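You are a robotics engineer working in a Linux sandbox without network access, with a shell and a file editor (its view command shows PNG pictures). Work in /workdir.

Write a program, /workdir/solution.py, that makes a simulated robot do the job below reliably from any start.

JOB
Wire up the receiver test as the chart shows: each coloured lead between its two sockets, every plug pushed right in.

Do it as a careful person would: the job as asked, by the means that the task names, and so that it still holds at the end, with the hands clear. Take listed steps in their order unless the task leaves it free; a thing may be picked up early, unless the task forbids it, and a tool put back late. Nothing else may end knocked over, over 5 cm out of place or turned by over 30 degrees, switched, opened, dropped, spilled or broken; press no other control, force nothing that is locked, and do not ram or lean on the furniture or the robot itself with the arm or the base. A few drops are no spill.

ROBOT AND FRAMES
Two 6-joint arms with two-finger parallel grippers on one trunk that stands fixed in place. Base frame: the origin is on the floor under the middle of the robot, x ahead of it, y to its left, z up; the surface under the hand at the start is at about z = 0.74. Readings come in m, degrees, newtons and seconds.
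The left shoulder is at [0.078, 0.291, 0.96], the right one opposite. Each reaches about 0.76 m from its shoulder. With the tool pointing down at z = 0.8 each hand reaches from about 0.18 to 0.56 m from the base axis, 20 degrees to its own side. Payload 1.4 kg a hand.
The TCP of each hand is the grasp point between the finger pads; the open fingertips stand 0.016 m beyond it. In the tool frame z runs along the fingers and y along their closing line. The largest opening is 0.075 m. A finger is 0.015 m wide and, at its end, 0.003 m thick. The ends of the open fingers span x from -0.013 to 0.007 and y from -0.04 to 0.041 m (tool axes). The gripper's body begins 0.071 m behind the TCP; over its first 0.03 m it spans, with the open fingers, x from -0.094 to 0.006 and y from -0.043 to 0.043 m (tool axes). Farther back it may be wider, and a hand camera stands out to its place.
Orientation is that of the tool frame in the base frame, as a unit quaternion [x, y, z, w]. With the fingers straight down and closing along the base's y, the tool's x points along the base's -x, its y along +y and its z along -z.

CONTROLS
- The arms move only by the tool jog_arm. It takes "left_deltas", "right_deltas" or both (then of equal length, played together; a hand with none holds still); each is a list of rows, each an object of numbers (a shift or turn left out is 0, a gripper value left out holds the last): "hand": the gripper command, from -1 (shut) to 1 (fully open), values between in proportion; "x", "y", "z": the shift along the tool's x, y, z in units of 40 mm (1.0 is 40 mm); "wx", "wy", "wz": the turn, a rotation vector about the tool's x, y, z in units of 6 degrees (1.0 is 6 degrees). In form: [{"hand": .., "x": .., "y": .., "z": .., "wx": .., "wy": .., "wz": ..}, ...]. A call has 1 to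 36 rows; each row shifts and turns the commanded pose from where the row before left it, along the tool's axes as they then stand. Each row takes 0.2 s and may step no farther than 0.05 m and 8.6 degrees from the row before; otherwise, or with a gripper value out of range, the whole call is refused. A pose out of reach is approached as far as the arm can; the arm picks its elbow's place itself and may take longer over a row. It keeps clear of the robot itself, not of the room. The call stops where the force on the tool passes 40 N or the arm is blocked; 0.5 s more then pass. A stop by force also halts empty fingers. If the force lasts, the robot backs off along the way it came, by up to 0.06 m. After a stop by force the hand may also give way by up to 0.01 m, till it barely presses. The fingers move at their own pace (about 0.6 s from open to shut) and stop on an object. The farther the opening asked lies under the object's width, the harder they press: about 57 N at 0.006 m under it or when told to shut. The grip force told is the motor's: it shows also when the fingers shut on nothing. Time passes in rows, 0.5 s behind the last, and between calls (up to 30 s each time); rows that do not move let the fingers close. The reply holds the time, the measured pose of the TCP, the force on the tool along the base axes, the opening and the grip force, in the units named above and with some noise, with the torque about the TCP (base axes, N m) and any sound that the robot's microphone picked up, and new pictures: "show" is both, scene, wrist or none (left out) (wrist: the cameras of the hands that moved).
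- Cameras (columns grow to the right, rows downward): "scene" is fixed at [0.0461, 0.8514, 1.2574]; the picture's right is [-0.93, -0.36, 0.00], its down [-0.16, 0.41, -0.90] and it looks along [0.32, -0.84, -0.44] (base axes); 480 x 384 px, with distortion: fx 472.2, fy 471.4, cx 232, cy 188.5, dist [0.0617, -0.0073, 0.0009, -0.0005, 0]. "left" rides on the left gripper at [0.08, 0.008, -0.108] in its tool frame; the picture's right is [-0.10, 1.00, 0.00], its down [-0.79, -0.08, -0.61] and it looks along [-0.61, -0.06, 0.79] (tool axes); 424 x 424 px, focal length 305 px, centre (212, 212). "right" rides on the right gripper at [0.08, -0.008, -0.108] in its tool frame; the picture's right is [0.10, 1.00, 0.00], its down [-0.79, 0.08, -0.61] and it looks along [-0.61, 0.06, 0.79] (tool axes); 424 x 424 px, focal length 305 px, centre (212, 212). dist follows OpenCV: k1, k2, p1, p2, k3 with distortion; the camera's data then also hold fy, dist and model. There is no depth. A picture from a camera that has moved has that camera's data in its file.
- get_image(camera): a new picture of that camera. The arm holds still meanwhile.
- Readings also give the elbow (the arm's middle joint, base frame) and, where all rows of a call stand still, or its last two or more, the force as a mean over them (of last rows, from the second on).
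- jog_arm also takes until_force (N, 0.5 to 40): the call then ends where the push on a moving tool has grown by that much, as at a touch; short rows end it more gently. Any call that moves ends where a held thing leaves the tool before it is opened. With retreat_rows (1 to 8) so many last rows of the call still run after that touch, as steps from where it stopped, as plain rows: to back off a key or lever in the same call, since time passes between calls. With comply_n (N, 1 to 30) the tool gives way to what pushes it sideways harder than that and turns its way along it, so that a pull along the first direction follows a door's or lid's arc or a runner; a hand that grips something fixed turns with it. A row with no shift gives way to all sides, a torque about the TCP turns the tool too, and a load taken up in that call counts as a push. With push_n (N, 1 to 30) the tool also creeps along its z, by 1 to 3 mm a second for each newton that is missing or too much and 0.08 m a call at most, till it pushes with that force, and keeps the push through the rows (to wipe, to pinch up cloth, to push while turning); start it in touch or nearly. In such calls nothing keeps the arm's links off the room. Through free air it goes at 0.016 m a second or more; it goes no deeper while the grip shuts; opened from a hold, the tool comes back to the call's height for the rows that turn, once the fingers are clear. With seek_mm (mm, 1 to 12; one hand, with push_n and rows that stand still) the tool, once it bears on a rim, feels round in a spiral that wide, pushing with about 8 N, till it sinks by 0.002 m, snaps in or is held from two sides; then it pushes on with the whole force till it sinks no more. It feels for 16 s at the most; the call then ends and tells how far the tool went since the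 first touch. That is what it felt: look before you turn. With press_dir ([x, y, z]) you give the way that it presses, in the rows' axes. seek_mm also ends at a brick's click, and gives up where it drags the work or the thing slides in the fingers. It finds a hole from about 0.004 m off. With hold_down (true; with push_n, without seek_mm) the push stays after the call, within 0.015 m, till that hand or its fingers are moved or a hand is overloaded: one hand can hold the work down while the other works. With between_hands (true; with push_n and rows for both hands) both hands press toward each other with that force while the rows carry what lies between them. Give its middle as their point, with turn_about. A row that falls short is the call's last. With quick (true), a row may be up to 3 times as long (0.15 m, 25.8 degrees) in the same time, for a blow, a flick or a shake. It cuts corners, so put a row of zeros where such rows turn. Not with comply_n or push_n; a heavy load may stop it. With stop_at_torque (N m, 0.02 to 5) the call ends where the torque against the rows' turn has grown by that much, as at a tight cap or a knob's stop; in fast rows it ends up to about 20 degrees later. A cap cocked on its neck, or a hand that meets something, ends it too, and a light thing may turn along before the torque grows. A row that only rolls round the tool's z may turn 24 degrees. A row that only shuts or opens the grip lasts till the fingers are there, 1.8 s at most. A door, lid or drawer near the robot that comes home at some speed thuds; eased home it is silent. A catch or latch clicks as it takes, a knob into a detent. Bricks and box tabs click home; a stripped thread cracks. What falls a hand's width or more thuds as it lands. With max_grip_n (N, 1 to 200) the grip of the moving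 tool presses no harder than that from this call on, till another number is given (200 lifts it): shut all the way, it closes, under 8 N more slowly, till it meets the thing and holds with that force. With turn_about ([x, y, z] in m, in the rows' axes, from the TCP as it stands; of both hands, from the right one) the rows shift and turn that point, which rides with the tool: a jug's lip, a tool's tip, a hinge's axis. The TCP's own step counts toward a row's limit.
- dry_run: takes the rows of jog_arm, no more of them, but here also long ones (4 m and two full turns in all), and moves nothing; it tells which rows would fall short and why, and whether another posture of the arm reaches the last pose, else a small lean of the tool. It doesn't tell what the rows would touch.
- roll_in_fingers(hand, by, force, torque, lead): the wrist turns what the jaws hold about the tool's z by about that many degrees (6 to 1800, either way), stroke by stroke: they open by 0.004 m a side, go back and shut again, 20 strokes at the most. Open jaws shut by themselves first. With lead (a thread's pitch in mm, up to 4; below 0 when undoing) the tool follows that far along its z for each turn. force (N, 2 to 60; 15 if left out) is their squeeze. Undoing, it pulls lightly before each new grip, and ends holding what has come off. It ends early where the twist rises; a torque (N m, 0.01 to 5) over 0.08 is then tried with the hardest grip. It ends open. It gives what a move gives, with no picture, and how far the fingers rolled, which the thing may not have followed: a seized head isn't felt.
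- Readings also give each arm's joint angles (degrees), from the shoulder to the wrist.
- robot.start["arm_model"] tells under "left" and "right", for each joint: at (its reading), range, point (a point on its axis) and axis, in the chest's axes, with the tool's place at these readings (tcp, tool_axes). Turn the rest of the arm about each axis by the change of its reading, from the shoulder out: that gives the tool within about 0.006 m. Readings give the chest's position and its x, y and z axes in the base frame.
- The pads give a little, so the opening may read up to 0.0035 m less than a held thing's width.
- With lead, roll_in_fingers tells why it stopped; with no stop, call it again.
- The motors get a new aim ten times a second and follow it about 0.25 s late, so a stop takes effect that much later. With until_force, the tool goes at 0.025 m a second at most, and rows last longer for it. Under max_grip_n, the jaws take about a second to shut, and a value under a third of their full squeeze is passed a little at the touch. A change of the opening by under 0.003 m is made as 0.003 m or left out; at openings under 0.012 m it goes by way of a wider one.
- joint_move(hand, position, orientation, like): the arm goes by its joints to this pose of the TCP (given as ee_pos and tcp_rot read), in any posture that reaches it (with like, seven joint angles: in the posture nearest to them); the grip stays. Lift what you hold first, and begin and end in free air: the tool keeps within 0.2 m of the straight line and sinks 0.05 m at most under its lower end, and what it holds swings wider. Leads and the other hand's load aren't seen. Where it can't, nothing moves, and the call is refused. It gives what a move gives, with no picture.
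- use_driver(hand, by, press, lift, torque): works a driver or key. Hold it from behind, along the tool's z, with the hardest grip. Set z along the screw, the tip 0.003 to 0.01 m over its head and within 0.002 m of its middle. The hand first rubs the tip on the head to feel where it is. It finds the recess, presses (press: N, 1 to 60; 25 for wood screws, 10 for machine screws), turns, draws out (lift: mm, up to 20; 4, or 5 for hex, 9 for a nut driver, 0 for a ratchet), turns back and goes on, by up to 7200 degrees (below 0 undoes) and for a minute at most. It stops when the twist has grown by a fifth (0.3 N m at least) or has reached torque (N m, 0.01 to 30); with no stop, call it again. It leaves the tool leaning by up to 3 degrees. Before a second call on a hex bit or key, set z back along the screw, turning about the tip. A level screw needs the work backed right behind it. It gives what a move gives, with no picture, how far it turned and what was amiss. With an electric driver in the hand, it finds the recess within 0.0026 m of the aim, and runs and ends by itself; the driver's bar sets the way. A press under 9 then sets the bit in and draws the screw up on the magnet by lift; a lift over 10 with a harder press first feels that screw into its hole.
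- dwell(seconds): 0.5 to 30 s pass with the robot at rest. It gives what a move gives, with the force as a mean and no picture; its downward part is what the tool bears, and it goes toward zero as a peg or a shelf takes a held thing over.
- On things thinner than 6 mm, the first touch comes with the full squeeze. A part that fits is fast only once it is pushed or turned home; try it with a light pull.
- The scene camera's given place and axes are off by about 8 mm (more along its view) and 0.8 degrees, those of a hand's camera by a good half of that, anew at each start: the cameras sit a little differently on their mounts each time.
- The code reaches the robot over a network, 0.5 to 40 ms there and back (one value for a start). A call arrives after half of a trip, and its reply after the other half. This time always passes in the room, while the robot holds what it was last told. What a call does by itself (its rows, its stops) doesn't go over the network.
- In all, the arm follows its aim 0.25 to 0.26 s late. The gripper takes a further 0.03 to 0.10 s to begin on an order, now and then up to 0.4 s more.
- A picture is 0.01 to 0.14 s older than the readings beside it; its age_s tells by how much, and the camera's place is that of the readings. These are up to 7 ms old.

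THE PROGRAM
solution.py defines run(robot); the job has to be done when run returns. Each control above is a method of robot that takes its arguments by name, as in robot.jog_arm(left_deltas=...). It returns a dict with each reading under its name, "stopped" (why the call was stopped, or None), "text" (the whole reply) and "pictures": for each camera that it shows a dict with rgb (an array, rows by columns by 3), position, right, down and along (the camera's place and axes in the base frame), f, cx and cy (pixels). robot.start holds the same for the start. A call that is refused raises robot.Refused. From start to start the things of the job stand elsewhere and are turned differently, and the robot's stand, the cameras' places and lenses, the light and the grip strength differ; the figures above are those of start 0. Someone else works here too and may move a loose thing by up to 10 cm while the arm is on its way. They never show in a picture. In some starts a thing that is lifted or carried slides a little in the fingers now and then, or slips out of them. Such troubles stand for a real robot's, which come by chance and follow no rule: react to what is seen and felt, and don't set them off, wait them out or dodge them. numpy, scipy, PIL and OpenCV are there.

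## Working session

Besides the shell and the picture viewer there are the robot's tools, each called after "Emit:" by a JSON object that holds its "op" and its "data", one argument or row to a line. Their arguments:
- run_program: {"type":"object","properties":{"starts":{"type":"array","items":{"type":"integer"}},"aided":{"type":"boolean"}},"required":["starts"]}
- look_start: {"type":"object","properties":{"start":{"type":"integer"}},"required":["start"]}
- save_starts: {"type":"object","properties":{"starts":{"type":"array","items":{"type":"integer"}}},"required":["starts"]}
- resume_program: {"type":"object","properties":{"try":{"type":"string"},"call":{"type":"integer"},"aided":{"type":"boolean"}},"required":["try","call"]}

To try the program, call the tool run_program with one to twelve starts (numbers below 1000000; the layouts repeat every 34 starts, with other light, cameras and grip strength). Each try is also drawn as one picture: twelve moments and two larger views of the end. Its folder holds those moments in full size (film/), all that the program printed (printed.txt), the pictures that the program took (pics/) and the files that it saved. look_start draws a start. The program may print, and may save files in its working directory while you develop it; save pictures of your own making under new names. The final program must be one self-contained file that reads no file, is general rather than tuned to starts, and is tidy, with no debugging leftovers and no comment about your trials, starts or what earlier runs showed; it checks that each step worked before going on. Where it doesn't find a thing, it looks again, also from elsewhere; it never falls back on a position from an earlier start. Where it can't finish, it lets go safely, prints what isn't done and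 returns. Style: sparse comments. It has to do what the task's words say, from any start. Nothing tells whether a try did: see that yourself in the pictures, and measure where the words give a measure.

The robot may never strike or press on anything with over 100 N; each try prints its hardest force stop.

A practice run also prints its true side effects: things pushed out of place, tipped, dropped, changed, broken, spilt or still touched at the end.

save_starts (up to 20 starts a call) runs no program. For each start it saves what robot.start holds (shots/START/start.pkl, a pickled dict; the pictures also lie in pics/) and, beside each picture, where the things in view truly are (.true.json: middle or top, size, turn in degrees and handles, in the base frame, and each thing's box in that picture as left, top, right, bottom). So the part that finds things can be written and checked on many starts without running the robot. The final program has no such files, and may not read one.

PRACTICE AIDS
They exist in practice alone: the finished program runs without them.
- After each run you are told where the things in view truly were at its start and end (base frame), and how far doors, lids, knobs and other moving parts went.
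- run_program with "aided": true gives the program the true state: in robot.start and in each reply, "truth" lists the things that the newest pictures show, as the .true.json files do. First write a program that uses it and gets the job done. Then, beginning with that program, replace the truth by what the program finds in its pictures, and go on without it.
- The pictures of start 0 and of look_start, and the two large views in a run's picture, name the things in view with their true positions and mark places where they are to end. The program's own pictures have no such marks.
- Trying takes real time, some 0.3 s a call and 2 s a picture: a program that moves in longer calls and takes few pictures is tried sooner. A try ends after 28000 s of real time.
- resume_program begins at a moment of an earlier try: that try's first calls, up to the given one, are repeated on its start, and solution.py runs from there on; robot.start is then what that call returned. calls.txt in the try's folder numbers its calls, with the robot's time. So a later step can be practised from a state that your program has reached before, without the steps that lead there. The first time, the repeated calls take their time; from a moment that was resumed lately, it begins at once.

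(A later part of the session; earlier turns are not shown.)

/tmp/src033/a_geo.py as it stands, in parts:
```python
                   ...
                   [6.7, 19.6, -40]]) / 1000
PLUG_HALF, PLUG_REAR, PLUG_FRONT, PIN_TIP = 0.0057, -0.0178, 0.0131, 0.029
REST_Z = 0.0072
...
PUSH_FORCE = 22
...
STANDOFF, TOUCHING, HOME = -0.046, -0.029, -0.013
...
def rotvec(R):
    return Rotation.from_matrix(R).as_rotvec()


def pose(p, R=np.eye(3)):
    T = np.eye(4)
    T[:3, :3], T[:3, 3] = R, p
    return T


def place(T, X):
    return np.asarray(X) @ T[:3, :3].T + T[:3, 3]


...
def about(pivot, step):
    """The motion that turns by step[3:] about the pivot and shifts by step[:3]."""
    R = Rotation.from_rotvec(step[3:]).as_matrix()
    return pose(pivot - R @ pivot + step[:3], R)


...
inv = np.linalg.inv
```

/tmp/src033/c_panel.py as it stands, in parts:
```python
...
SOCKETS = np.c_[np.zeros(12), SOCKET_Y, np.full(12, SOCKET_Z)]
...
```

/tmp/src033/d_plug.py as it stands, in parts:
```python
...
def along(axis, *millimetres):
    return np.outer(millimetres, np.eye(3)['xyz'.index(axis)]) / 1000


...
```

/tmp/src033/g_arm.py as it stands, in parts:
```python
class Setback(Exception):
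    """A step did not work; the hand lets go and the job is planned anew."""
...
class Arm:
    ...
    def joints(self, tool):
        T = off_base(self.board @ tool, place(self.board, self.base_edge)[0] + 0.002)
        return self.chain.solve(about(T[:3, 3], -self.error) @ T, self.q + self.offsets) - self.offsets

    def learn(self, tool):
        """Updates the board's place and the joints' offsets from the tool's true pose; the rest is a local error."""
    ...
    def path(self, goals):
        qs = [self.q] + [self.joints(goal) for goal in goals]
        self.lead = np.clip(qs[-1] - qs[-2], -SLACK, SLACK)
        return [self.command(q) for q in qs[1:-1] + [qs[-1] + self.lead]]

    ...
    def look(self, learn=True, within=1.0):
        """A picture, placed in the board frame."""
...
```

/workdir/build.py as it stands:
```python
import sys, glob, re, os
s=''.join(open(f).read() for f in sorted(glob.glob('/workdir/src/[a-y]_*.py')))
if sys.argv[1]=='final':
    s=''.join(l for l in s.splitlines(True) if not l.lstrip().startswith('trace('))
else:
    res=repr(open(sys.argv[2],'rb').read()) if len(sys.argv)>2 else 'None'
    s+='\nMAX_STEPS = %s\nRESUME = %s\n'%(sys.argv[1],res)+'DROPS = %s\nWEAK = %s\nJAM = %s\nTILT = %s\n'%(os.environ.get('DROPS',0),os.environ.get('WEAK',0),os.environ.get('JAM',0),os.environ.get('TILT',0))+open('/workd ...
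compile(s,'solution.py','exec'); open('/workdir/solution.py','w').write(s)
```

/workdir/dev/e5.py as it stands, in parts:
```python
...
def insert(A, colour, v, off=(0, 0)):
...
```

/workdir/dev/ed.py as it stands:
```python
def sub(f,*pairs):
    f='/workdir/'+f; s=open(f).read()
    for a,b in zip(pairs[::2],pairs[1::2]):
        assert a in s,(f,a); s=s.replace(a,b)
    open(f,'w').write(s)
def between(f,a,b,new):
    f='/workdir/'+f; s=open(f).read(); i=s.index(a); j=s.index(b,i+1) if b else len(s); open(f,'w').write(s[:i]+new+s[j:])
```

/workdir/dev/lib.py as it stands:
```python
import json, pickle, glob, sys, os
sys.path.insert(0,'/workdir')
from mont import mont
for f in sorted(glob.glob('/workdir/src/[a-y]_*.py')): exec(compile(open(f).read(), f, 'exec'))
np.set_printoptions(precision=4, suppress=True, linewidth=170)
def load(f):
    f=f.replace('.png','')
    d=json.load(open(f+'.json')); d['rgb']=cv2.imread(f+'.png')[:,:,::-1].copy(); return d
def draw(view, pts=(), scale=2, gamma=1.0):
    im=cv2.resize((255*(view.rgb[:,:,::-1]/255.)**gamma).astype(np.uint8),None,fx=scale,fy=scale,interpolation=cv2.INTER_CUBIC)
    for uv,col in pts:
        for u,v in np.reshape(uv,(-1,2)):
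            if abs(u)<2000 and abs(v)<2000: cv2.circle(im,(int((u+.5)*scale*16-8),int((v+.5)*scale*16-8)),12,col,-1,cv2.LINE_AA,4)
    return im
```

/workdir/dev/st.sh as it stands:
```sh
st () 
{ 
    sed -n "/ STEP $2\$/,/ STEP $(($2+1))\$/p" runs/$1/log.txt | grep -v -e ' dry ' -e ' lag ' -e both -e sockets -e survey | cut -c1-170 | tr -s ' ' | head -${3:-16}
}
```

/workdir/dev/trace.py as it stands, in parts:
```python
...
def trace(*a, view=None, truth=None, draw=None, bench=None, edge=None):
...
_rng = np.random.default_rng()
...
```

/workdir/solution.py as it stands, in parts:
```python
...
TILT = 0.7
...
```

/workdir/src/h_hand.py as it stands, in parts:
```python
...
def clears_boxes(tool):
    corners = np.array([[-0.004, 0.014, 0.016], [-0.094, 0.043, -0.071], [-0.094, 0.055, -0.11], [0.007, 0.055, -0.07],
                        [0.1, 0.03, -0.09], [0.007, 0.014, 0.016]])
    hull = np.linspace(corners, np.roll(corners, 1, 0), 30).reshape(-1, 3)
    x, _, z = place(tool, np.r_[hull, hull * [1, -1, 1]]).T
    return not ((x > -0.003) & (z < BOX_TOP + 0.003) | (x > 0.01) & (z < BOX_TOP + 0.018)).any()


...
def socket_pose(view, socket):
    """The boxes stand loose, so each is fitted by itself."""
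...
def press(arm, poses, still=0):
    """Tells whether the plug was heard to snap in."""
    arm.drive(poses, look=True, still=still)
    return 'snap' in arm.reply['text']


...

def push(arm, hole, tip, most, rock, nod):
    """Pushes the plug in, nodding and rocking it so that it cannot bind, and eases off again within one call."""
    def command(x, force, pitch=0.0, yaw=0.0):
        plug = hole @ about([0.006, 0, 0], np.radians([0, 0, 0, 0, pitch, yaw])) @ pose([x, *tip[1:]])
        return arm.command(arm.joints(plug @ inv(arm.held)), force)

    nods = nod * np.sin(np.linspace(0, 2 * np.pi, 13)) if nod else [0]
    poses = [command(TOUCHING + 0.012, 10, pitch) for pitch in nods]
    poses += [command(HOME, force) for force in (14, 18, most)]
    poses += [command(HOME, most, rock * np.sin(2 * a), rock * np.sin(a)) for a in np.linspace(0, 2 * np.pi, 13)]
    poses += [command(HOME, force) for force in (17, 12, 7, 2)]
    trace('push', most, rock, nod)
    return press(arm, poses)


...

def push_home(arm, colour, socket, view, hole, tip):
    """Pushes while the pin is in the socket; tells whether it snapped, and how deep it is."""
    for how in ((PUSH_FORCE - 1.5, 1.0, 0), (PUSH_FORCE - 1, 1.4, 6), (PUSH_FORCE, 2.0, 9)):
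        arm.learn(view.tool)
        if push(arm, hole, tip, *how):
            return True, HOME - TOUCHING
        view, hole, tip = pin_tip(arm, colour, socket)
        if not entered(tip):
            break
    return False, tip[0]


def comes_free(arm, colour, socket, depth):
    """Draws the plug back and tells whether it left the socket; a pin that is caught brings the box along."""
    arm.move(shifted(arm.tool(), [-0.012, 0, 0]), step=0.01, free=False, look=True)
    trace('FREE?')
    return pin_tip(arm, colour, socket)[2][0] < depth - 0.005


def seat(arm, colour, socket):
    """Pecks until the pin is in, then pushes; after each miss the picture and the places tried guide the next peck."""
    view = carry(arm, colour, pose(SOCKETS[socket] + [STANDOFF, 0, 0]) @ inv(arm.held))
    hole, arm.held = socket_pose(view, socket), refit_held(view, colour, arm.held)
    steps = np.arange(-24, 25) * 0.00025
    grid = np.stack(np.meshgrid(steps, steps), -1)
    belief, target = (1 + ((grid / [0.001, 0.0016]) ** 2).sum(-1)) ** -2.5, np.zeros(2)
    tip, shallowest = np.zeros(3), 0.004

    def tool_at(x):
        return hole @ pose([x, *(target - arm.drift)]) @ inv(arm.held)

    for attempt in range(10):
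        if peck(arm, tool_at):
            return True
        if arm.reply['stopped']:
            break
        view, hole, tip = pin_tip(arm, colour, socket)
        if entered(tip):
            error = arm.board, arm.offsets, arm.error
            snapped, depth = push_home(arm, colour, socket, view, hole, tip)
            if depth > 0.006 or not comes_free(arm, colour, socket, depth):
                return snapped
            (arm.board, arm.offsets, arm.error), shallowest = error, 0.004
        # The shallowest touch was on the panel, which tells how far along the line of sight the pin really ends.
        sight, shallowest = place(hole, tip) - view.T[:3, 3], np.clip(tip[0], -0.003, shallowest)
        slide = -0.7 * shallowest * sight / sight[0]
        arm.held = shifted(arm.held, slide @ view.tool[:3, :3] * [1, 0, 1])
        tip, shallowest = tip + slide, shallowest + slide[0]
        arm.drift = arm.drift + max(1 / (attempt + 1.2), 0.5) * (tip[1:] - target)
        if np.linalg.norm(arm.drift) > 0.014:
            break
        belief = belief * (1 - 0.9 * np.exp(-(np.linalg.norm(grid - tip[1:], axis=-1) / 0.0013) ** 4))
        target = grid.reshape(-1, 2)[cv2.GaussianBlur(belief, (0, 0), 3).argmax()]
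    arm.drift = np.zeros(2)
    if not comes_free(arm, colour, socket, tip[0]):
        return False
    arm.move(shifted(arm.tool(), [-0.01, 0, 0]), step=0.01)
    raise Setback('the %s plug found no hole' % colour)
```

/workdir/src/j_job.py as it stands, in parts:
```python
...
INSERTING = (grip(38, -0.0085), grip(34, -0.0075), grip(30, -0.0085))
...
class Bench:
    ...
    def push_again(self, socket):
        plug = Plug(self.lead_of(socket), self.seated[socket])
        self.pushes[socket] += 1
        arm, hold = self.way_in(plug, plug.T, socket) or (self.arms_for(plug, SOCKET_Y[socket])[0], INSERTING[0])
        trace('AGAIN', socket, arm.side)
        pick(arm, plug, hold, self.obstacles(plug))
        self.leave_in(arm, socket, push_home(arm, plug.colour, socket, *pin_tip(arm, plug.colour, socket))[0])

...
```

```bash
cd /workdir && python3 dev/show.py 038_start324 a.png 3 1.3 55 56 57 58 60 62 && ls v/a.png
```

```text
v/a.png
```

View /workdir/v/a.png

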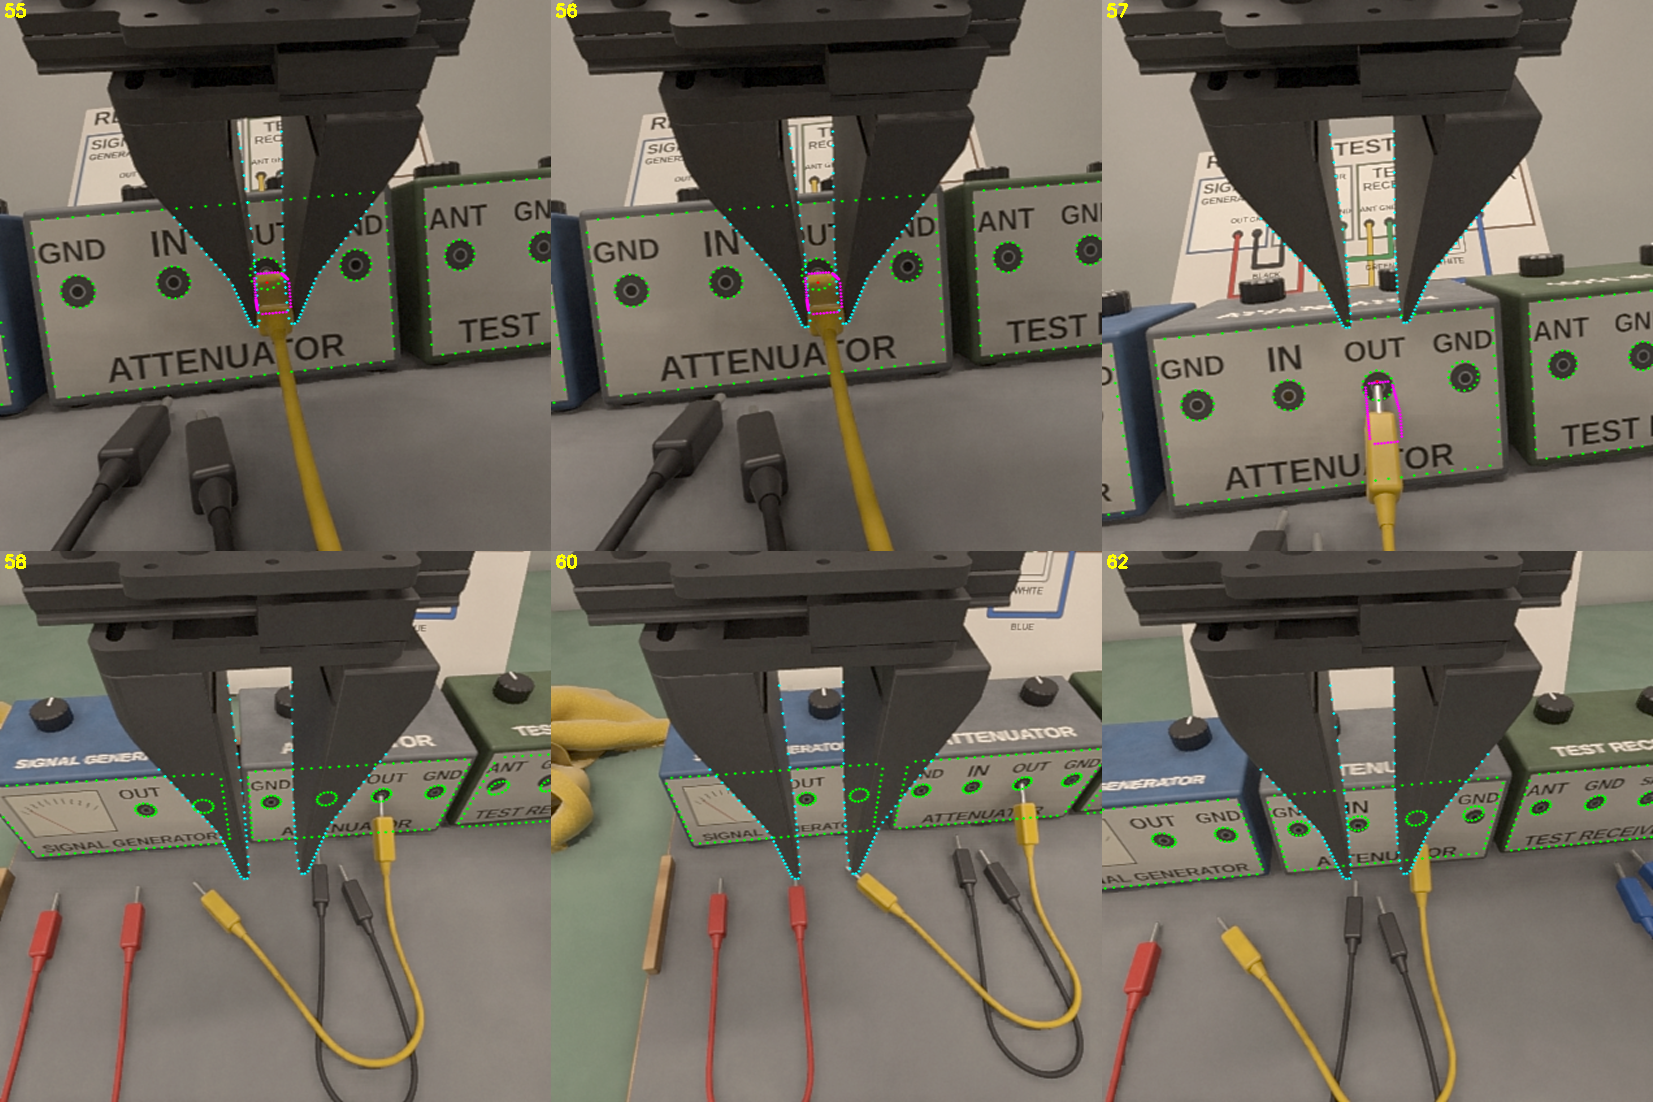

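```bash
cd /workdir && . dev/st.sh; for a in "035_start314 13" "036_start324 19" "036_start331 5" "036_start325 16" "035_start323 18" "035_start320 15" "036_start329 13" "031_start154 14" "035_start323 13" "035_start323 16" "036_start332 16"; do echo "== $a"; st $a 90 | grep -E ' tip | push |TEXT|held' | cut -c1-150; done
```

```text
== 035_start314 13
 207 304.9 held [-0. 0. -2.4] [0.27 0.81 0.12]
 208 307.4 tip [-1.3 -0.3 0.7] drift [ 1.2 -3. ] [-0.6 0.7 0.5]
 209 310.0 tip [-0.3 0.9 -0.2] drift [ 1.1 -2.6] [-0.7 0.5 0.9]
 210 312.7 tip [-0.1 -0.4 -0.4] drift [ 1.5 -2.3] [-0.6 0.5 0.6]
 211 315.3 tip [0. 0.5 0.7] drift [ 1.5 -2. ] [-0.4 0.8 0.6]
 212 317.9 tip [-0. 1.2 -1.5] drift [ 1.7 -2.5] [-0.6 0.3 0.7]
 213 320.5 tip [ 0. -0.8 1.7] drift [ 2.3 -2.4] [-0.4 0.1 0.8]
 214 323.1 tip [ 0. -0.2 -0.3] drift [ 2.2 -0.7] [-0.3 0.3 0.7]
 215 325.7 tip [ 4.4 -0.1 -3.3] drift [2.3 0.1] [ 0. -0.3 0.1]
 215 325.7 push 20.5 1.0 0.151 31.1
 216 330.5 tip [ 8.6 0. -3.2] drift [2.3 0.1] [-0.7 1.1 0.3]
 216 330.5 push 22 1.4 0.163 33.5
 217 335.6 tip [ 9.8 -0. -3.2] drift [2.3 0.1] [-1.1 1. -0.1]
 217 335.6 push 22 2.0 0.163 33.5
 218 340.7 tip [11.2 0.1 -2.5] drift [2.3 0.1] [-0.8 0.7 -0.1]
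== 036_start324 19
 305 417.4 held [-0. 0. 1.] [0.56 0.14 0.02]
 306 419.8 tip [-2.7 3.8 -1. ] drift [-2.3 -2.9] [ 1.1 0.9 -0.8]
 307 422.4 tip [ 4.1 -0.2 -0.5] drift [ 0.8 -4.1] [ 0.7 -0.1 -0.1]
 307 422.4 push 20.5 1.0 0.13 27.3
 308 427.3 tip [ 9. -0.3 -0.4] drift [ 0.8 -4.1] [ 1.2 0.4 -0.7]
 308 427.3 push 22 1.4 0.14 29.3
 309 432.3 tip [10. -0.4 -0.4] drift [ 0.8 -4.1] [ 0.7 0.4 -0.7]
 309 432.3 push 22 2.0 0.14 29.4
 310 437.3 tip [11.4 -0.4 0.1] drift [ 0.8 -4.1] [ 0.5 0.2 -0.7]
== 036_start331 5
 82 109.3 held [ 0. -0. 2.6] [0.5 0.85 0.2 ]
 83 111.7 tip [ 2.9 -0.6 -1.7] drift [0. 0.] [-0.5 0.5 0.2]
 83 111.7 push 20.5 1.0 0.153 31.5
 84 116.5 tip [ 5.5 -0.4 -1.7] drift [0. 0.] [-1.2 1.8 0.6]
 84 116.5 push 22 1.4 0.164 33.8
 85 121.5 tip [ 6.1 -0.3 -1.7] drift [0. 0.] [-1. 1.9 0.4]
 85 121.5 push 22 2.0 0.164 33.8
 86 126.6 tip [ 7. -0.2 -1.6] drift [0. 0.] [-1.1 1.1 -0.2]
== 036_start325 16
 258 395.1 held [ 0. -0. 0.2] [0.47 0.81 0.12]
 259 397.6 tip [3.2 0.2 0.5] drift [-3.7 -3.3] [-0.2 0.4 -0.9]
 259 397.6 push 20.5 1.0 0.163 32.9
 260 403.1 tip [9.9 0.1 0.1] drift [-3.7 -3.3] [ 0.7 1.2 -0.4]
 260 403.1 push 22 1.4 0.175 35.3
 261 408.9 tip [10.9 0.1 0. ] drift [-3.7 -3.3] [ 0.5 0.9 -0.5]
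 261 408.9 push 22 2.0 0.175 35.3
 262 414.8 TEXT heard: snap
== 035_start323 18
 279 416.0 held [0. 0. 0.6] [0.9 0.8 0.13]
 280 418.6 tip [ 2.6 -0.1 1.6] drift [ 0.4 -1.9] [ 0.4 0. -0.1]
 280 418.6 push 20.5 1.0 0.158 32.5
 281 423.6 tip [ 8.8 -0. 1.3] drift [ 0.4 -1.9] [0.6 0.4 0.8]
 281 423.6 push 22 1.4 0.172 35.2
 282 429.4 tip [ 9.1 -0.4 0.7] drift [ 0.4 -1.9] [0.4 0.9 0.1]
 282 429.4 push 22 2.0 0.172 35.2
 283 435.0 TEXT heard: snap
== 035_start320 15
 231 359.2 held [ 0. -0. 2.3] [0.33 0.81 0.19]
 232 361.7 tip [4. 0.2 0.5] drift [-2. -3.3] [ 0.6 0.1 -0. ]
 232 361.7 push 20.5 1.0 0.143 29.3
 233 366.6 tip [11.2 -0. 0.7] drift [-2. -3.3] [ 0.6 0.5 -0.3]
 233 366.6 push 22 1.4 0.154 31.6
 234 371.6 TEXT heard: snap
== 036_start329 13
 211 313.9 held [0. 0. 0.3] [0.29 0.8 0.09]
 212 316.4 tip [ 3. -0.2 -1.4] drift [ 1.3 -1.2] [-0.7 -0. -0. ]
 212 316.4 push 20.5 1.0 0.152 31.7
 213 321.3 tip [10.6 -0.1 -1.3] drift [ 1.3 -1.2] [ 0.1 1.1 -0. ]
 213 321.3 push 22 1.4 0.163 34.1
 214 326.4 TEXT heard: snap
== 031_start154 14
 216 322.8 held [ 0. -0. 0.8] [0.39 0.88 0.09] | true-est [ 1.6 -0.1 1.1] 92
 217 325.2 tip [-2. 2.4 2.3] drift [-0.1 -3.4] [-0.3 0.2 0.9] | true-est [ 2.2 -0.2 1.6] 92
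 218 327.8 tip [-0.5 -0.3 2.1] drift [ 1.9 -1.8] [-0.6 0. 0.9] | true-est [0.9 0.5 1.9] 93
 219 330.4 tip [-0.2 -1.9 -0.1] drift [ 1.8 -0.9] [-0.5 -0. 0.6] | true-est [-0.4 -0.2 2.1] 93
 220 333.0 tip [-0. 0. 0.] drift [ 0.9 -0.8] [-0.7 0.2 0.9] | true-est [0.4 0.1 1.9] 93
 221 335.6 tip [ 4.9 0.1 -2.1] drift [ 0.9 -0.7] [ 0. -0.4 0.3] | true-est [0.4 0.1 2.3] 93
 221 335.6 push 20.5 1.0 0.125 28.0
 222 340.4 tip [11.1 0.1 -1.9] drift [ 0.9 -0.7] [-0.3 0.7 0.3] | true-est [0.1 0.4 1.5] 92
 222 340.4 push 22 1.4 0.134 30.0
 223 345.5 tip [11.5 0.1 -1.8] drift [ 0.9 -0.7] [-0.5 0.4 0.2] | true-est [0.7 0.4 1.6] 92
 223 345.5 push 22 2.0 0.134 30.0
 224 350.5 tip [13.1 0.1 -1.4] drift [ 0.9 -0.7] [-0.5 0. -0. ] | true-est [1. 0.4 1.4] 92
== 035_start323 13
 203 288.8 tip [9.1 0.3 1.8] drift [ 0.4 -1.9] [-0.2 0. 1.5]
 203 288.8 push 20.5 1.0 0.166 33.6
 204 294.8 tip [9.4 0.2 1.5] drift [ 0.4 -1.9] [0.4 0.6 0.1]
 204 294.8 push 22 1.4 0.178 36.1
 205 299.2 tip [ 8.9 -0. 0.4] drift [ 0.4 -1.9] [-0.3 2.7 -1.1]
== 035_start323 16
 250 368.4 tip [ 9. -0.6 2.9] drift [ 0.4 -1.9] [ 0.2 -0.1 -1.3]
 250 368.4 push 20.5 1.0 0.167 33.7
 251 374.6 tip [ 9.6 -0.1 2.4] drift [ 0.4 -1.9] [1.3 1.3 0.1]
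 251 374.6 push 22 1.4 0.178 36.1
 252 377.7 tip [8.7 0.3 2.4] drift [ 0.4 -1.9] [ 1.1 2. -0.2]
== 036_start332 16
 245 369.8 held [ 0. -0. 6.] [0.57 0.06 0.01]
 246 372.3 tip [ 1.3 -0.3 0.2] drift [ 2.3 -1. ] [-0.1 0. 0.3]
 247 374.9 tip [-3.1 1. -3.7] drift [ 2.1 -0.7] [-0.3 1.5 0.5]
 248 377.5 tip [ 1.9 -0.3 -0.2] drift [ 2.5 -2.3] [-0.1 0.4 0.4]
 249 380.1 tip [ 0.5 -0.3 0.1] drift [ 2.2 -1.9] [-0.2 0.4 0.4]
 250 382.7 tip [-3.3 1. -2.2] drift [ 2. -1.2] [0. 0.9 0.5]
 251 385.3 tip [ 1.7 -0.2 -0.3] drift [ 2.4 -1.7] [-0. 0.6 0.2]
 252 387.9 tip [-3.1 1.1 -2.4] drift [ 2.2 -1.1] [-0.1 1. 0.5]
 253 390.5 tip [ 1.9 -0.3 -0.5] drift [ 2.8 -1.7] [0.1 0. 0.3]
 254 393.1 tip [ 0.6 -0.2 -0.2] drift [ 2.8 -1. ] [-0.1 0.6 0.3]
 255 395.7 tip [ 0.3 -0.3 -0.3] drift [ 2.5 -2. ] [-0. 0.6 0.5]
 256 397.9 tip [-8.8 -2.2 -0.8] drift [0. 0.] [-0. 0.3 -0. ]
```

```bash
cd /workdir && cp -r src /tmp/src038 && cat dev/ed.py && python3 - <<'EOF'
import sys; sys.path.insert(0,'dev')
s=open('src/h_hand.py').read()
i=s.index('def push(arm, hole')
new='''def lean(arm, hole, tip, x, force, pitch=0.0, yaw=0.0):
    """The command that holds the plug at x along the socket, pushed with this force and tilted about the pin."""
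    plug = hole @ about([0.006, 0, 0], np.radians([0, 0, 0, 0, pitch, yaw])) @ pose([x, *tip[1:]])
    return arm.command(arm.joints(plug @ inv(arm.held)), force)


def push(arm, hole, tip, most, rock, nod):
    """Pushes the plug in, nodding and rocking it so that it cannot bind, and eases off again within one call."""
    cycle = np.linspace(0, 2 * np.pi, 13)
    steps = [(TOUCHING + 0.012, 10, pitch) for pitch in (nod * np.sin(cycle) if nod else [0])]
    steps += [(HOME, force) for force in (14, 18, most)]
    steps += [(HOME, most, rock * np.sin(2 * a), rock * np.sin(a)) for a in cycle]
    steps += [(HOME, force) for force in (17, 12, 7, 2)]
    trace('push', most, rock, nod)
    return press(arm, [lean(arm, hole, tip, *step) for step in steps])


def pin_tip(arm, colour, socket):
    """A picture, the socket's pose in it, and where the held plug's pin ends from the socket's mouth."""
    if not arm.holding:
        raise Setback('the %s plug slipped out' % colour)
    view = arm.look(learn=False)
    hole = socket_pose(view, socket)
    tip = place(inv(hole) @ view.tool @ arm.held, [PIN_TIP, 0, 0])
    trace('tip', np.round(tip * 1000, 1), 'drift', np.round(arm.drift * 1000, 1), np.round(np.degrees(rotvec((inv(hole) @ view.tool @ arm.held)[:3, :3])), 1), truth=(arm, colour, view.tool @ arm.held), draw=(view, view.tool @ arm.held))
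    return view, hole, tip


def entered(tip):
    return tip[0] > 0.0015 and np.linalg.norm(tip[1:]) < 0.006


def push_home(arm, colour, socket):
    """Pushes a plug whose pin is in the socket; tells whether it snapped home."""
    view, hole, tip = pin_tip(arm, colour, socket)
'''
print(s[i:i+50])
EOF
sed -n 1,84p src/b_view.py
```

```text
def sub(f,*pairs):
    f='/workdir/'+f; s=open(f).read()
    for a,b in zip(pairs[::2],pairs[1::2]):
        assert a in s,(f,a); s=s.replace(a,b)
    open(f,'w').write(s)
def between(f,a,b,new):
    f='/workdir/'+f; s=open(f).read(); i=s.index(a); j=s.index(b,i+1) if b else len(s); open(f,'w').write(s[:i]+new+s[j:])
def push(arm, hole, tip, most, rock, nod):
    """


class View:
    """A wrist picture; T is the camera's pose, in the base frame until it is fixed on the board."""

    def __init__(self, picture):
        self.rgb = np.asarray(picture['rgb'])[..., :3]
        self.smooth = cv2.GaussianBlur(self.rgb.astype(np.float32), (0, 0), 0.7) + 10
        self.log = np.log(self.smooth)
        self.f, self.centre = picture['f'], np.array([picture['cx'], picture['cy']]) - 0.5
        self.size = np.array(self.rgb.shape[1::-1])
        self.T = pose(picture['position'], upright(np.array([picture[k] for k in ('right', 'down', 'along')]).T))
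        self.hidden = np.zeros(self.rgb.shape[:2], np.uint8)

    def seen_from(self, frame):
        other = copy.copy(self)
        other.T = inv(frame) @ self.T
        return other

    def project(self, X):
        c = (np.asarray(X) - self.T[:3, 3]) @ self.T[:3, :3]
        return c[..., :2] / np.maximum(c[..., 2:], 1e-3) * self.f + self.centre

    def on_plane(self, uv, axis, level):
        uv = np.asarray(uv, float)
        rays = np.concatenate([(uv - self.centre) / self.f, np.ones_like(uv[..., :1])], -1) @ self.T[:3, :3].T
        reach = (level - self.T[axis, 3]) / (rays[..., axis:axis + 1] + 1e-12)
        return self.T[:3, 3] + rays * np.where(reach > 0, reach, 100)

    def lookup(self, image, uv):
        u, v = np.moveaxis(np.clip(np.round(uv), 0, self.size - 1).astype(int), -1, 0)
        return image[v, u]

    def sees(self, uv, margin=2):
        return ((uv >= margin) & (uv <= self.size - 1 - margin)).all(-1) & (self.lookup(self.hidden, uv) == 0)

    def edges(self, X, outward):
        """Picture points and normals of outline points; outward holds each one's tangent and outer side."""
        uv = self.project(X)
        t, o = (self.project(X + 1e-4 * outward[:, k]) - uv for k in (0, 1))
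        n = unit(t[:, ::-1] * [1, -1] + 1e-12)
        return uv, n * np.sign((n * o).sum(1))[:, None]


def best_shift(view, image, uv, n, reach, cap=0.1):
    """The shift in pixels that lays an outline on the picture's edges."""
    gy, gx = np.gradient(np.log(cv2.GaussianBlur(image, (0, 0), 1.0)))
    steps = np.arange(-reach, reach + 1, 2)
    shifts = np.stack(np.meshgrid(steps, steps), -1).reshape(-1, 2)
    at = uv + shifts[:, None]
    rise = view.lookup(gx, at) * n[:, 0] + view.lookup(gy, at) * n[:, 1]
    score = (np.clip(rise, -cap / 2, cap) * view.sees(at)).sum(1)
    return shifts[np.argmax(score * (1 - 0.15 * (shifts ** 2).sum(1) / reach ** 2))]


def align(view, image, outline, T, pivot, sigma, reaches, start=(0,) * 6, floor=0.03):
    """Fits an object's pose T so that its outline lies where the image rises outward.

    Returns the pose, how many outline points found their edge, and how many were in sight.
    """
    step, firmness = np.r_[start, 0.0], 1 / np.square(np.r_[sigma, 0.1])
    for reach in reaches:
        offsets = np.arange(-reach - 0.5, reach + 0.51, 0.25)
        moved = about(pivot, step[:6]) @ T
        X, outward = outline(view, moved)
        uv, n = view.edges(X, outward)
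        seen = view.sees(uv, reach + 1)
        X, uv, n = X[seen], uv[seen], n[seen]
        at = uv[:, None] + n[:, None] * offsets[:, None]
        profile = map_coordinates(image, [at[..., 1], at[..., 0]], order=3, mode='nearest', prefilter=False)
        rise = 4 * np.gradient(profile, axis=1) / profile.mean(1, keepdims=True)
        peak = (rise * (1 - 0.3 * (reach > 2) * (offsets / reach) ** 2)).argmax(1)
        good = (peak > 0) & (peak < len(offsets) - 1) & (rise.max(1) > floor)
        local, target, n = place(inv(moved), X[good]), (uv + n * offsets[peak][:, None])[good], n[good]
        for _ in range(3):
            X = place(about(pivot, step[:6]) @ T, local)
            c = (X - view.T[:3, 3]) @ view.T[:3, :3]
            g = np.c_[n, -(n * c[:, :2]).sum(1) / c[:, 2]] * (view.f / c[:, 2:]) @ view.T[:3, :3].T
            J = np.c_[g, np.cross(X - pivot - step[:3], g), np.ones(len(X))]
            miss = ((target - view.project(X)) * n).sum(1) - step[6]
            weight = 1 / (1 + (3.5 * miss / reach) ** 2) ** 2
            H, b = np.diag(firmness) + J.T @ (J * weight[:, None]), J.T @ (weight * miss) - step * firmness
            step = step + np.linalg.solve(H, b)
    return about(pivot, step[:6]) @ T, int((np.abs(miss) < 0.7).sum()), int(seen.sum())
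```

```bash
cd /workdir && python3 - <<'EOF'
import sys; sys.path.insert(0,'dev')
from ed import *
between('src/h_hand.py','def push(arm, hole','def pin_tip','''def lean(arm, hole, tip, x, force, pitch=0.0, yaw=0.0):
    """The command that holds the plug at x along the socket, pushed with this force and tilted about the pin."""
    plug = hole @ about([0.006, 0, 0], np.radians([0, 0, 0, 0, pitch, yaw])) @ pose([x, *tip[1:]])
    return arm.command(arm.joints(plug @ inv(arm.held)), force)


def push(arm, hole, tip, most, rock, nod):
    """Pushes the plug in, nodding and rocking it so that it cannot bind, and eases off again within one call."""
    cycle = np.linspace(0, 2 * np.pi, 13)
    steps = [(TOUCHING + 0.012, 10, pitch) for pitch in (nod * np.sin(cycle) if nod else [0])]
    steps += [(HOME, force) for force in (14, 18, most)]
    steps += [(HOME, most, rock * np.sin(2 * a), rock * np.sin(a)) for a in cycle]
    steps += [(HOME, force) for force in (17, 12, 7, 2)]
    trace('push', most, rock, nod)
    return press(arm, [lean(arm, hole, tip, *step) for step in steps])


''')
between('src/h_hand.py','def push_home','def seat','''def push_home(arm, colour, socket, view, hole, tip):
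    """Pushes while the pin is in the socket; tells whether it snapped home."""
    height = tip[2]
    for how in ((PUSH_FORCE - 1.5, 1.0, 0), (PUSH_FORCE - 1, 1.4, 6), (PUSH_FORCE, 2.0, 9)):
        arm.learn(view.tool)
        if push(arm, hole, tip, *how):
            return True
        view, hole, tip = pin_tip(arm, colour, socket)
        if not entered(tip):
            break
        # The socket keeps the pin at its height, so a change means that the plug has turned in the fingers.
        turned, tip[2] = (tip[2] - height) / (PIN_TIP - PINCHED), height
        arm.held = arm.held @ about([PINCHED, 0, 0], np.array([0, 0, 0, 0, turned, 0]))
    return False


def comes_free(arm, colour, socket):
    """Wiggles out a pin that is not far enough in to stay there; one that is caught brings the box along."""
    _, hole, tip = pin_tip(arm, colour, socket)
    if abs(tip[0]) > 0.0075:
        return tip[0] < 0
    trace('FREE?')
    press(arm, [lean(arm, hole, tip, TOUCHING + tip[0] - 0.015 * t, 0, 11 * np.sin(3 * np.pi * t))
                for t in np.linspace(0, 1, 25)])
    return pin_tip(arm, colour, socket)[2][0] < tip[0] - 0.004


''')
sub('src/h_hand.py','''    tip, shallowest = np.zeros(3), 0.004
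''','''    shallowest = 0.004
''','''            error = arm.board, arm.offsets, arm.error
            snapped, depth = push_home(arm, colour, socket, view, hole, tip)
            if depth > 0.006 or not comes_free(arm, colour, socket, depth):
                return snapped
            (arm.board, arm.offsets, arm.error), shallowest = error, 0.004
''','''            if push_home(arm, colour, socket, view, hole, tip):
                return True
            break
''','comes_free(arm, colour, socket, tip[0])','comes_free(arm, colour, socket)',"raise Setback('the %s plug found no hole' % colour)","raise Setback('the %s plug did not go in' % colour)")
sub('src/j_job.py',"*pin_tip(arm, plug.colour, socket))[0])","*pin_tip(arm, plug.colour, socket)))")
sub('src/a_geo.py',"PLUG_HALF, PLUG_REAR, PLUG_FRONT, PIN_TIP = 0.0057, -0.0178, 0.0131, 0.029","PLUG_HALF, PLUG_REAR, PINCHED, PLUG_FRONT, PIN_TIP = 0.0057, -0.0178, -0.012, 0.0131, 0.029")
EOF
cat > /tmp/chk.py <<'EOF'
import glob
exec(''.join(open(f).read() for f in sorted(glob.glob('/workdir/src/[a-y]_*.py'))))
for hold in INSERTING:
    for depth in (0.002,0.005,0.0075,0.012):
        print(round(np.degrees(np.arcsin(hold[0,2]))), depth, [ (p, clears_boxes(pose(SOCKETS[4]) @ about([0.006,0,0], np.radians([0,0,0,0,p,0])) @ pose([TOUCHING+depth,0,0]) @ hold)) for p in (6,9,11,14)])
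EOF
python3 /tmp/chk.py; cat dev/sm.sh
```

```text
38 0.002 [(6, True), (9, True), (11, True), (14, True)]
38 0.005 [(6, True), (9, True), (11, True), (14, True)]
38 0.0075 [(6, True), (9, True), (11, True), (14, True)]
38 0.012 [(6, True), (9, True), (11, True), (14, True)]
34 0.002 [(6, True), (9, True), (11, True), (14, True)]
34 0.005 [(6, True), (9, True), (11, True), (14, True)]
34 0.0075 [(6, True), (9, True), (11, True), (14, True)]
34 0.012 [(6, True), (9, True), (11, True), (14, True)]
30 0.002 [(6, True), (9, True), (11, True), (14, True)]
30 0.005 [(6, True), (9, True), (11, True), (14, True)]
30 0.0075 [(6, True), (9, True), (11, True), (14, True)]
30 0.012 [(6, True), (9, True), (11, True), (14, False)]
#!/bin/bash
# one line per step: dev/sm.sh '021_*'
for d in /workdir/runs/$1; do echo "== $(basename $d)"; python3 - $d/log.txt "${2:-0}" <<'P'
import sys,re
out=[]; cur=''; n=0
for l in open(sys.argv[1]):
    w=l.split()
    if len(w)<3: continue
    k=w[2]; r=' '.join(w[3:])
    if k=='STEP': out.append(cur); cur='%s@%s'%(w[3],w[0])
    elif k in('SHIFT','SEAT','AGAIN'): cur+=' '+k+' '+re.sub(r'[\[\].]','',r).replace('left','L').replace('right','R').replace('  ',' ')
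    elif k=='gripped': cur+=" g(%s)"%",".join(str(round(float(x))) for x in re.search(r'\[(.*?)\]',r)[1].split()[::2])
    elif k=='held':
        m=[float(x) for x in re.search(r'\[(.*?)\]',r)[1].split()]; t=re.search(r'true-est \[(.*?)\] (\S+)',r)
        if max(map(abs,m))>2 or (t and max(abs(float(x)) for x in t[1].split())>4): cur+=' HELD%s%s'%(m[::2],t and t[1]+'/'+t[2])
    elif k=='tip': cur+=' t%d'%round(float(re.search(r'\[(.*?)\]',r)[1].split()[0]))
    elif k=='push': cur+=' P'
    elif k in('DROP','WEAK','JAM','FREE?') or k.startswith('TILT'): cur+=' '+k
    elif k=='base': cur+=' base'+w[-1]
    elif k=='inspect': cur+=' i%s'%re.search(r'\[(.*?)\]',r)[1].split()[0]
    elif k=='chart': cur+=' c'+('-' if 'None' in r else '+')
    elif k=='TEXT': cur+=' snap' if 'snap' in r else ' <'+r[:28]+'>'
    elif k in('SETBACK','STOPPED','BLOCKED'): cur+=' '+k+' '+r[:75]
    elif k=='look' and w[4]=='False': cur+=' nofix'+w[-1]
    elif k=='survey': cur+=' s'+(str(len(w[4:])//2) if w[3]=='False' else '?')
    elif k=='END' or k=='Traceback': cur+='\n'+' '.join(w)
out.append(cur)
if sys.argv[2]=='1': out=[o for o in out if re.search(r'base|DROP|TILT|FREE|JAM|WEAK|SETBACK|STOPPED|BLOCKED|AGAIN|HELD|<|END|Trace|(t-?\d+ .*){4}| P .* P ',o)]
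print('\n'.join(out))
P
done
```

```bash
cd /workdir && python3 - <<'EOF'
import sys; sys.path.insert(0,'dev')
from ed import *
between('dev/trace.py','        held = _refit(view','    _carry, _push','''        if _rng.random() >= TILT: return _refit(view, colour, held)
        a = _rng.uniform(6, 12) * _rng.choice([1, 1, 1, -1]); step = np.radians([0, 0, 0, 0, a, 0])
        if _rng.random() < 0.4:
            trace('TILTN%+.0f' % a); return _refit(view, colour, held @ about(np.array([PINCHED, 0, 0]), step))
        trace('TILT%+.0f' % a); return _refit(view, colour, held) @ about(np.array([PIN_TIP, 0, 0]), step)
''')
EOF
TILT=0.7 python3 build.py 34
```

```text
(no output)
```

Emit:
{"op": "run_program", "data": {
  "starts": [324,311,331,332],
  "aided": true
}}

```text
start 324: the program ran to its end; ended at 938 s after 502 calls; force stops 0; side effects: none; picture: runs/039_start324/film.png
truly, at the start (base frame, m): red test lead middle [0.271, 0.362, 0.753]; red banana plug middle [0.36, 0.386, 0.756], turned -93.0 degrees; red banana plug middle [0.356, 0.328, 0.756], turned -93.0 degrees; black test lead middle [0.258, 0.142, 0.753]; black banana plug middle [0.347, 0.166, 0.756], turned -93.0 degrees; black banana plug middle [0.344, 0.108, 0.756], turned -93.0 degrees; yellow test lead middle [0.264, 0.252, 0.753]; yellow banana plug middle [0.353, 0.276, 0.756], turned -93.0 degrees; yellow banana plug middle [0.35, 0.218, 0.756], turned -93.0 degrees; green test lead middle [0.246, -0.078, 0.753]; green banana plug middle [0.335, -0.053, 0.756], turned -93.0 degrees; green banana plug middle [0.332, -0.111, 0.756], turned -93.0 degrees; blue test lead middle [0.252, 0.032, 0.753]; blue banana plug middle [0.341, 0.056, 0.756],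 turned -93.0 degrees; blue banana plug middle [0.338, -0.002, 0.756], turned -93.0 degrees; white test lead middle [0.24, -0.187, 0.753]
truly, at the end (base frame, m): red test lead middle [0.338, 0.25, 0.799]; red banana plug middle [0.408, 0.183, 0.802], turned -94.0 degrees; red banana plug middle [0.415, 0.31, 0.802], turned -93.0 degrees; black test lead middle [0.327, 0.251, 0.785]; black banana plug middle [0.413, 0.27, 0.802], turned -93.0 degrees; black banana plug middle [0.41, 0.223, 0.802], turned -93.0 degrees; yellow test lead middle [0.329, 0.099, 0.788]; yellow banana plug middle [0.401, 0.055, 0.802], turned -94.0 degrees; yellow banana plug middle [0.406, 0.143, 0.802], turned -93.0 degrees; green test lead middle [0.326, 0.067, 0.792]; green banana plug middle [0.398, 0.015, 0.802], turned -94.0 degrees; green banana plug middle [0.403, 0.103, 0.802], turned -93.0 degrees; blue test lead middle [0.311, -0.084, 0.791]; blue banana plug middle [0.396, -0.025, 0.802], turned -93.0 degrees; blue banana plug middle [0.389, -0.153, 0.802], turned -93.0 degrees; white test lead middle [0.312, -0.08, 0.794]
Planning anew: the green plug did not go in.
Planning anew: the black plug did not go in.
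Planning anew: the black plug did not go in.
Planning anew: the white plug did not go in.
12 of 12 plugs are pushed home.

start 311: the program ran to its end; ended at 1211 s after 677 calls; force stops 0; side effects: none; picture: runs/039_start311/film.png
truly, at the start (base frame, m): red test lead middle [0.284, 0.214, 0.753]; red banana plug middle [0.371, 0.243, 0.756], turned -90.0 degrees; red banana plug middle [0.371, 0.185, 0.756], turned -90.0 degrees; black test lead middle [0.284, -0.006, 0.753]; black banana plug middle [0.372, 0.023, 0.756], turned -90.0 degrees; black banana plug middle [0.372, -0.035, 0.756], turned -90.0 degrees; yellow test lead middle [0.284, 0.104, 0.753]; yellow banana plug middle [0.371, 0.133, 0.756], turned -90.0 degrees; yellow banana plug middle [0.372, 0.075, 0.756], turned -90.0 degrees; green test lead middle [0.285, -0.226, 0.753]; green banana plug middle [0.373, -0.197, 0.756], turned -90.0 degrees; green banana plug middle [0.373, -0.255, 0.756], turned -90.0 degrees; blue test lead middle [0.285, -0.116, 0.753]; blue banana plug middle [0.372, -0.087, 0.756], turned -90.0 degrees; blue banana plug middle [0.373, -0.145, 0.756], turned -90.0 degrees; white test lead middle [0.286, -0.336, 0.753]
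truly, at the end (base frame, m): red test lead middle [0.361, 0.105, 0.798]; red banana plug middle [0.433, 0.043, 0.802], turned -90.0 degrees; red banana plug middle [0.432, 0.171, 0.802], turned -89.0 degrees; black test lead middle [0.347, 0.106, 0.786]; black banana plug middle [0.432, 0.131, 0.802], turned -90.0 degrees; black banana plug middle [0.433, 0.083, 0.802], turned -90.0 degrees; yellow test lead middle [0.359, -0.045, 0.788]; yellow banana plug middle [0.433, -0.085, 0.802], turned -90.0 degrees; yellow banana plug middle [0.433, 0.003, 0.802], turned -89.0 degrees; green test lead middle [0.358, -0.078, 0.792]; green banana plug middle [0.434, -0.125, 0.802], turned -90.0 degrees; green banana plug middle [0.433, -0.037, 0.802], turned -89.0 degrees; blue test lead middle [0.351, -0.226, 0.787]; blue banana plug middle [0.434, -0.165, 0.802], turned -90.0 degrees; blue banana plug middle [0.431, -0.29, 0.802], turned -91.0 degrees; white test lead middle [0.333, -0.271, 0.773]
Planning anew: the blue plug did not go in.
Planning anew: the red plug did not go in.
Planning anew: the red plug did not go in.
Planning anew: the red plug did not go in.
Planning anew: the white plug is not where it was.
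Planning anew: the white plug is not where it was.
Planning anew: the white plug did not go in.
Planning anew: the white plug is not where it was.
Planning anew: the white plug did not go in.
Planning anew: the white plug did not go in.
step limit

start 331: the program ran to its end; ended at 889 s after 499 calls; force stops 5, the hardest at 40 N; side effects: none; picture: runs/039_start331/film.png
truly, at the start (base frame, m): red test lead middle [0.383, 0.151, 0.753]; red banana plug middle [0.471, 0.18, 0.756], turned -90.0 degrees; red banana plug middle [0.47, 0.122, 0.756], turned -90.0 degrees; black test lead middle [0.382, -0.069, 0.753]; black banana plug middle [0.47, -0.04, 0.756], turned -90.0 degrees; black banana plug middle [0.469, -0.098, 0.756], turned -90.0 degrees; yellow test lead middle [0.383, 0.041, 0.753]; yellow banana plug middle [0.47, 0.07, 0.756], turned -90.0 degrees; yellow banana plug middle [0.47, 0.012, 0.756], turned -90.0 degrees; green test lead middle [0.381, -0.289, 0.753]; green banana plug middle [0.469, -0.26, 0.756], turned -90.0 degrees; green banana plug middle [0.468, -0.318, 0.756], turned -90.0 degrees; blue test lead middle [0.382, -0.179, 0.753]; blue banana plug middle [0.469, -0.15, 0.756], turned -90.0 degrees; blue banana plug middle [0.469, -0.208, 0.756], turned -90.0 degrees; white test lead middle [0.381, -0.399, 0.753]
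truly, at the end (base frame, m): red test lead middle [0.453, 0.043, 0.799]; red banana plug middle [0.526, -0.02, 0.802], turned -91.0 degrees; red banana plug middle [0.526, 0.107, 0.802], turned -90.0 degrees; black test lead middle [0.441, 0.043, 0.786]; black banana plug middle [0.526, 0.067, 0.802], turned -90.0 degrees; black banana plug middle [0.526, 0.019, 0.802], turned -90.0 degrees; yellow test lead middle [0.451, -0.108, 0.788]; yellow banana plug middle [0.525, -0.149, 0.802], turned -91.0 degrees; yellow banana plug middle [0.525, -0.061, 0.802], turned -90.0 degrees; green test lead middle [0.45, -0.141, 0.791]; green banana plug middle [0.524, -0.189, 0.802], turned -91.0 degrees; green banana plug middle [0.525, -0.101, 0.802], turned -90.0 degrees; blue test lead middle [0.432, -0.302, 0.782]; blue banana plug middle [0.524, -0.229, 0.802], turned -90.0 degrees; blue banana plug middle [0.482, -0.374, 0.802], turned -76.0 degrees; white test lead middle [0.379, -0.39, 0.766]
Planning anew: the black plug is not where it was.
Planning anew: the black plug did not go in.
Planning anew: the black plug is not where it was.
Planning anew: the black plug is not where it was.
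Planning anew: the blue plug did not go in.
Planning anew: the hand is held up by something.
Planning anew: stopped in row 7 (right hand): the force on the tool passed its limit at 40 N (the readings are from after the stop); the commanded pose is now the measured one.
Planning anew: the white plug is not where it was.
Planning anew: the white plug is not where it was.
Planning anew: the hand is held up by something.
Planning anew: stopped in row 8 (right hand): the force on the tool passed its limit at 40 N (the readings are from after the stop); the commanded pose is now the measured one.
Planning anew: stopped in row 7 (right hand): the force on the tool passed its limit at 40 N (the readings are from after the stop); the commanded pose is now the measured one.
Planning anew: the white plug is not where it was.
Planning anew: the white plug is not where it was.
Planning anew: stopped in row 7 (right hand): the force on the tool passed its limit at 40 N (the readings are from after the stop); the commanded pose is now the measured one.
Not done: socket 10 from the left has no plug.
Not done: socket 11 from the left has no plug.
Not done: socket 12 from the left has no plug.
9 of 12 plugs are pushed home.

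start 332: the program ran to its end; ended at 1013 s after 524 calls; force stops 0; side effects: none; picture: runs/039_start332/film.png
truly, at the start (base frame, m): red test lead middle [0.343, 0.302, 0.753]; red banana plug middle [0.43, 0.33, 0.756], turned -91.0 degrees; red banana plug middle [0.43, 0.272, 0.756], turned -91.0 degrees; black test lead middle [0.34, 0.082, 0.753]; black banana plug middle [0.428, 0.11, 0.756], turned -91.0 degrees; black banana plug middle [0.427, 0.052, 0.756], turned -91.0 degrees; yellow test lead middle [0.341, 0.192, 0.753]; yellow banana plug middle [0.429, 0.22, 0.756], turned -91.0 degrees; yellow banana plug middle [0.429, 0.162, 0.756], turned -91.0 degrees; green test lead middle [0.338, -0.138, 0.753]; green banana plug middle [0.425, -0.11, 0.756], turned -91.0 degrees; green banana plug middle [0.425, -0.168, 0.756], turned -91.0 degrees; blue test lead middle [0.339, -0.028, 0.753]; blue banana plug middle [0.427, 0.0, 0.756], turned -91.0 degrees; blue banana plug middle [0.426, -0.058, 0.756], turned -91.0 degrees; white test lead middle [0.336, -0.248, 0.753]
truly, at the end (base frame, m): red test lead middle [0.418, 0.193, 0.799]; red banana plug middle [0.49, 0.13, 0.802], turned -91.0 degrees; red banana plug middle [0.491, 0.257, 0.802], turned -90.0 degrees; black test lead middle [0.405, 0.194, 0.786]; black banana plug middle [0.491, 0.217, 0.802], turned -91.0 degrees; black banana plug middle [0.49, 0.17, 0.802], turned -91.0 degrees; yellow test lead middle [0.414, 0.044, 0.789]; yellow banana plug middle [0.488, 0.002, 0.802], turned -91.0 degrees; yellow banana plug middle [0.489, 0.089, 0.802], turned -90.0 degrees; green test lead middle [0.413, 0.01, 0.792]; green banana plug middle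 [0.488, -0.038, 0.802], turned -91.0 degrees; green banana plug middle [0.489, 0.049, 0.802], turned -90.0 degrees; blue test lead middle [0.405, -0.141, 0.791]; blue banana plug middle [0.487, -0.078, 0.802], turned -90.0 degrees; blue banana plug middle [0.486, -0.206, 0.802], turned -91.0 degrees; white test lead middle [0.406, -0.136, 0.794]
Planning anew: the green plug did not go in.
Planning anew: the black plug did not go in.
Planning anew: the black plug did not go in.
Planning anew: the blue plug did not go in.
Planning anew: the red plug did not go in.
Planning anew: the red plug did not go in.
Planning anew: the red plug did not go in.
12 of 12 plugs are pushed home.
```

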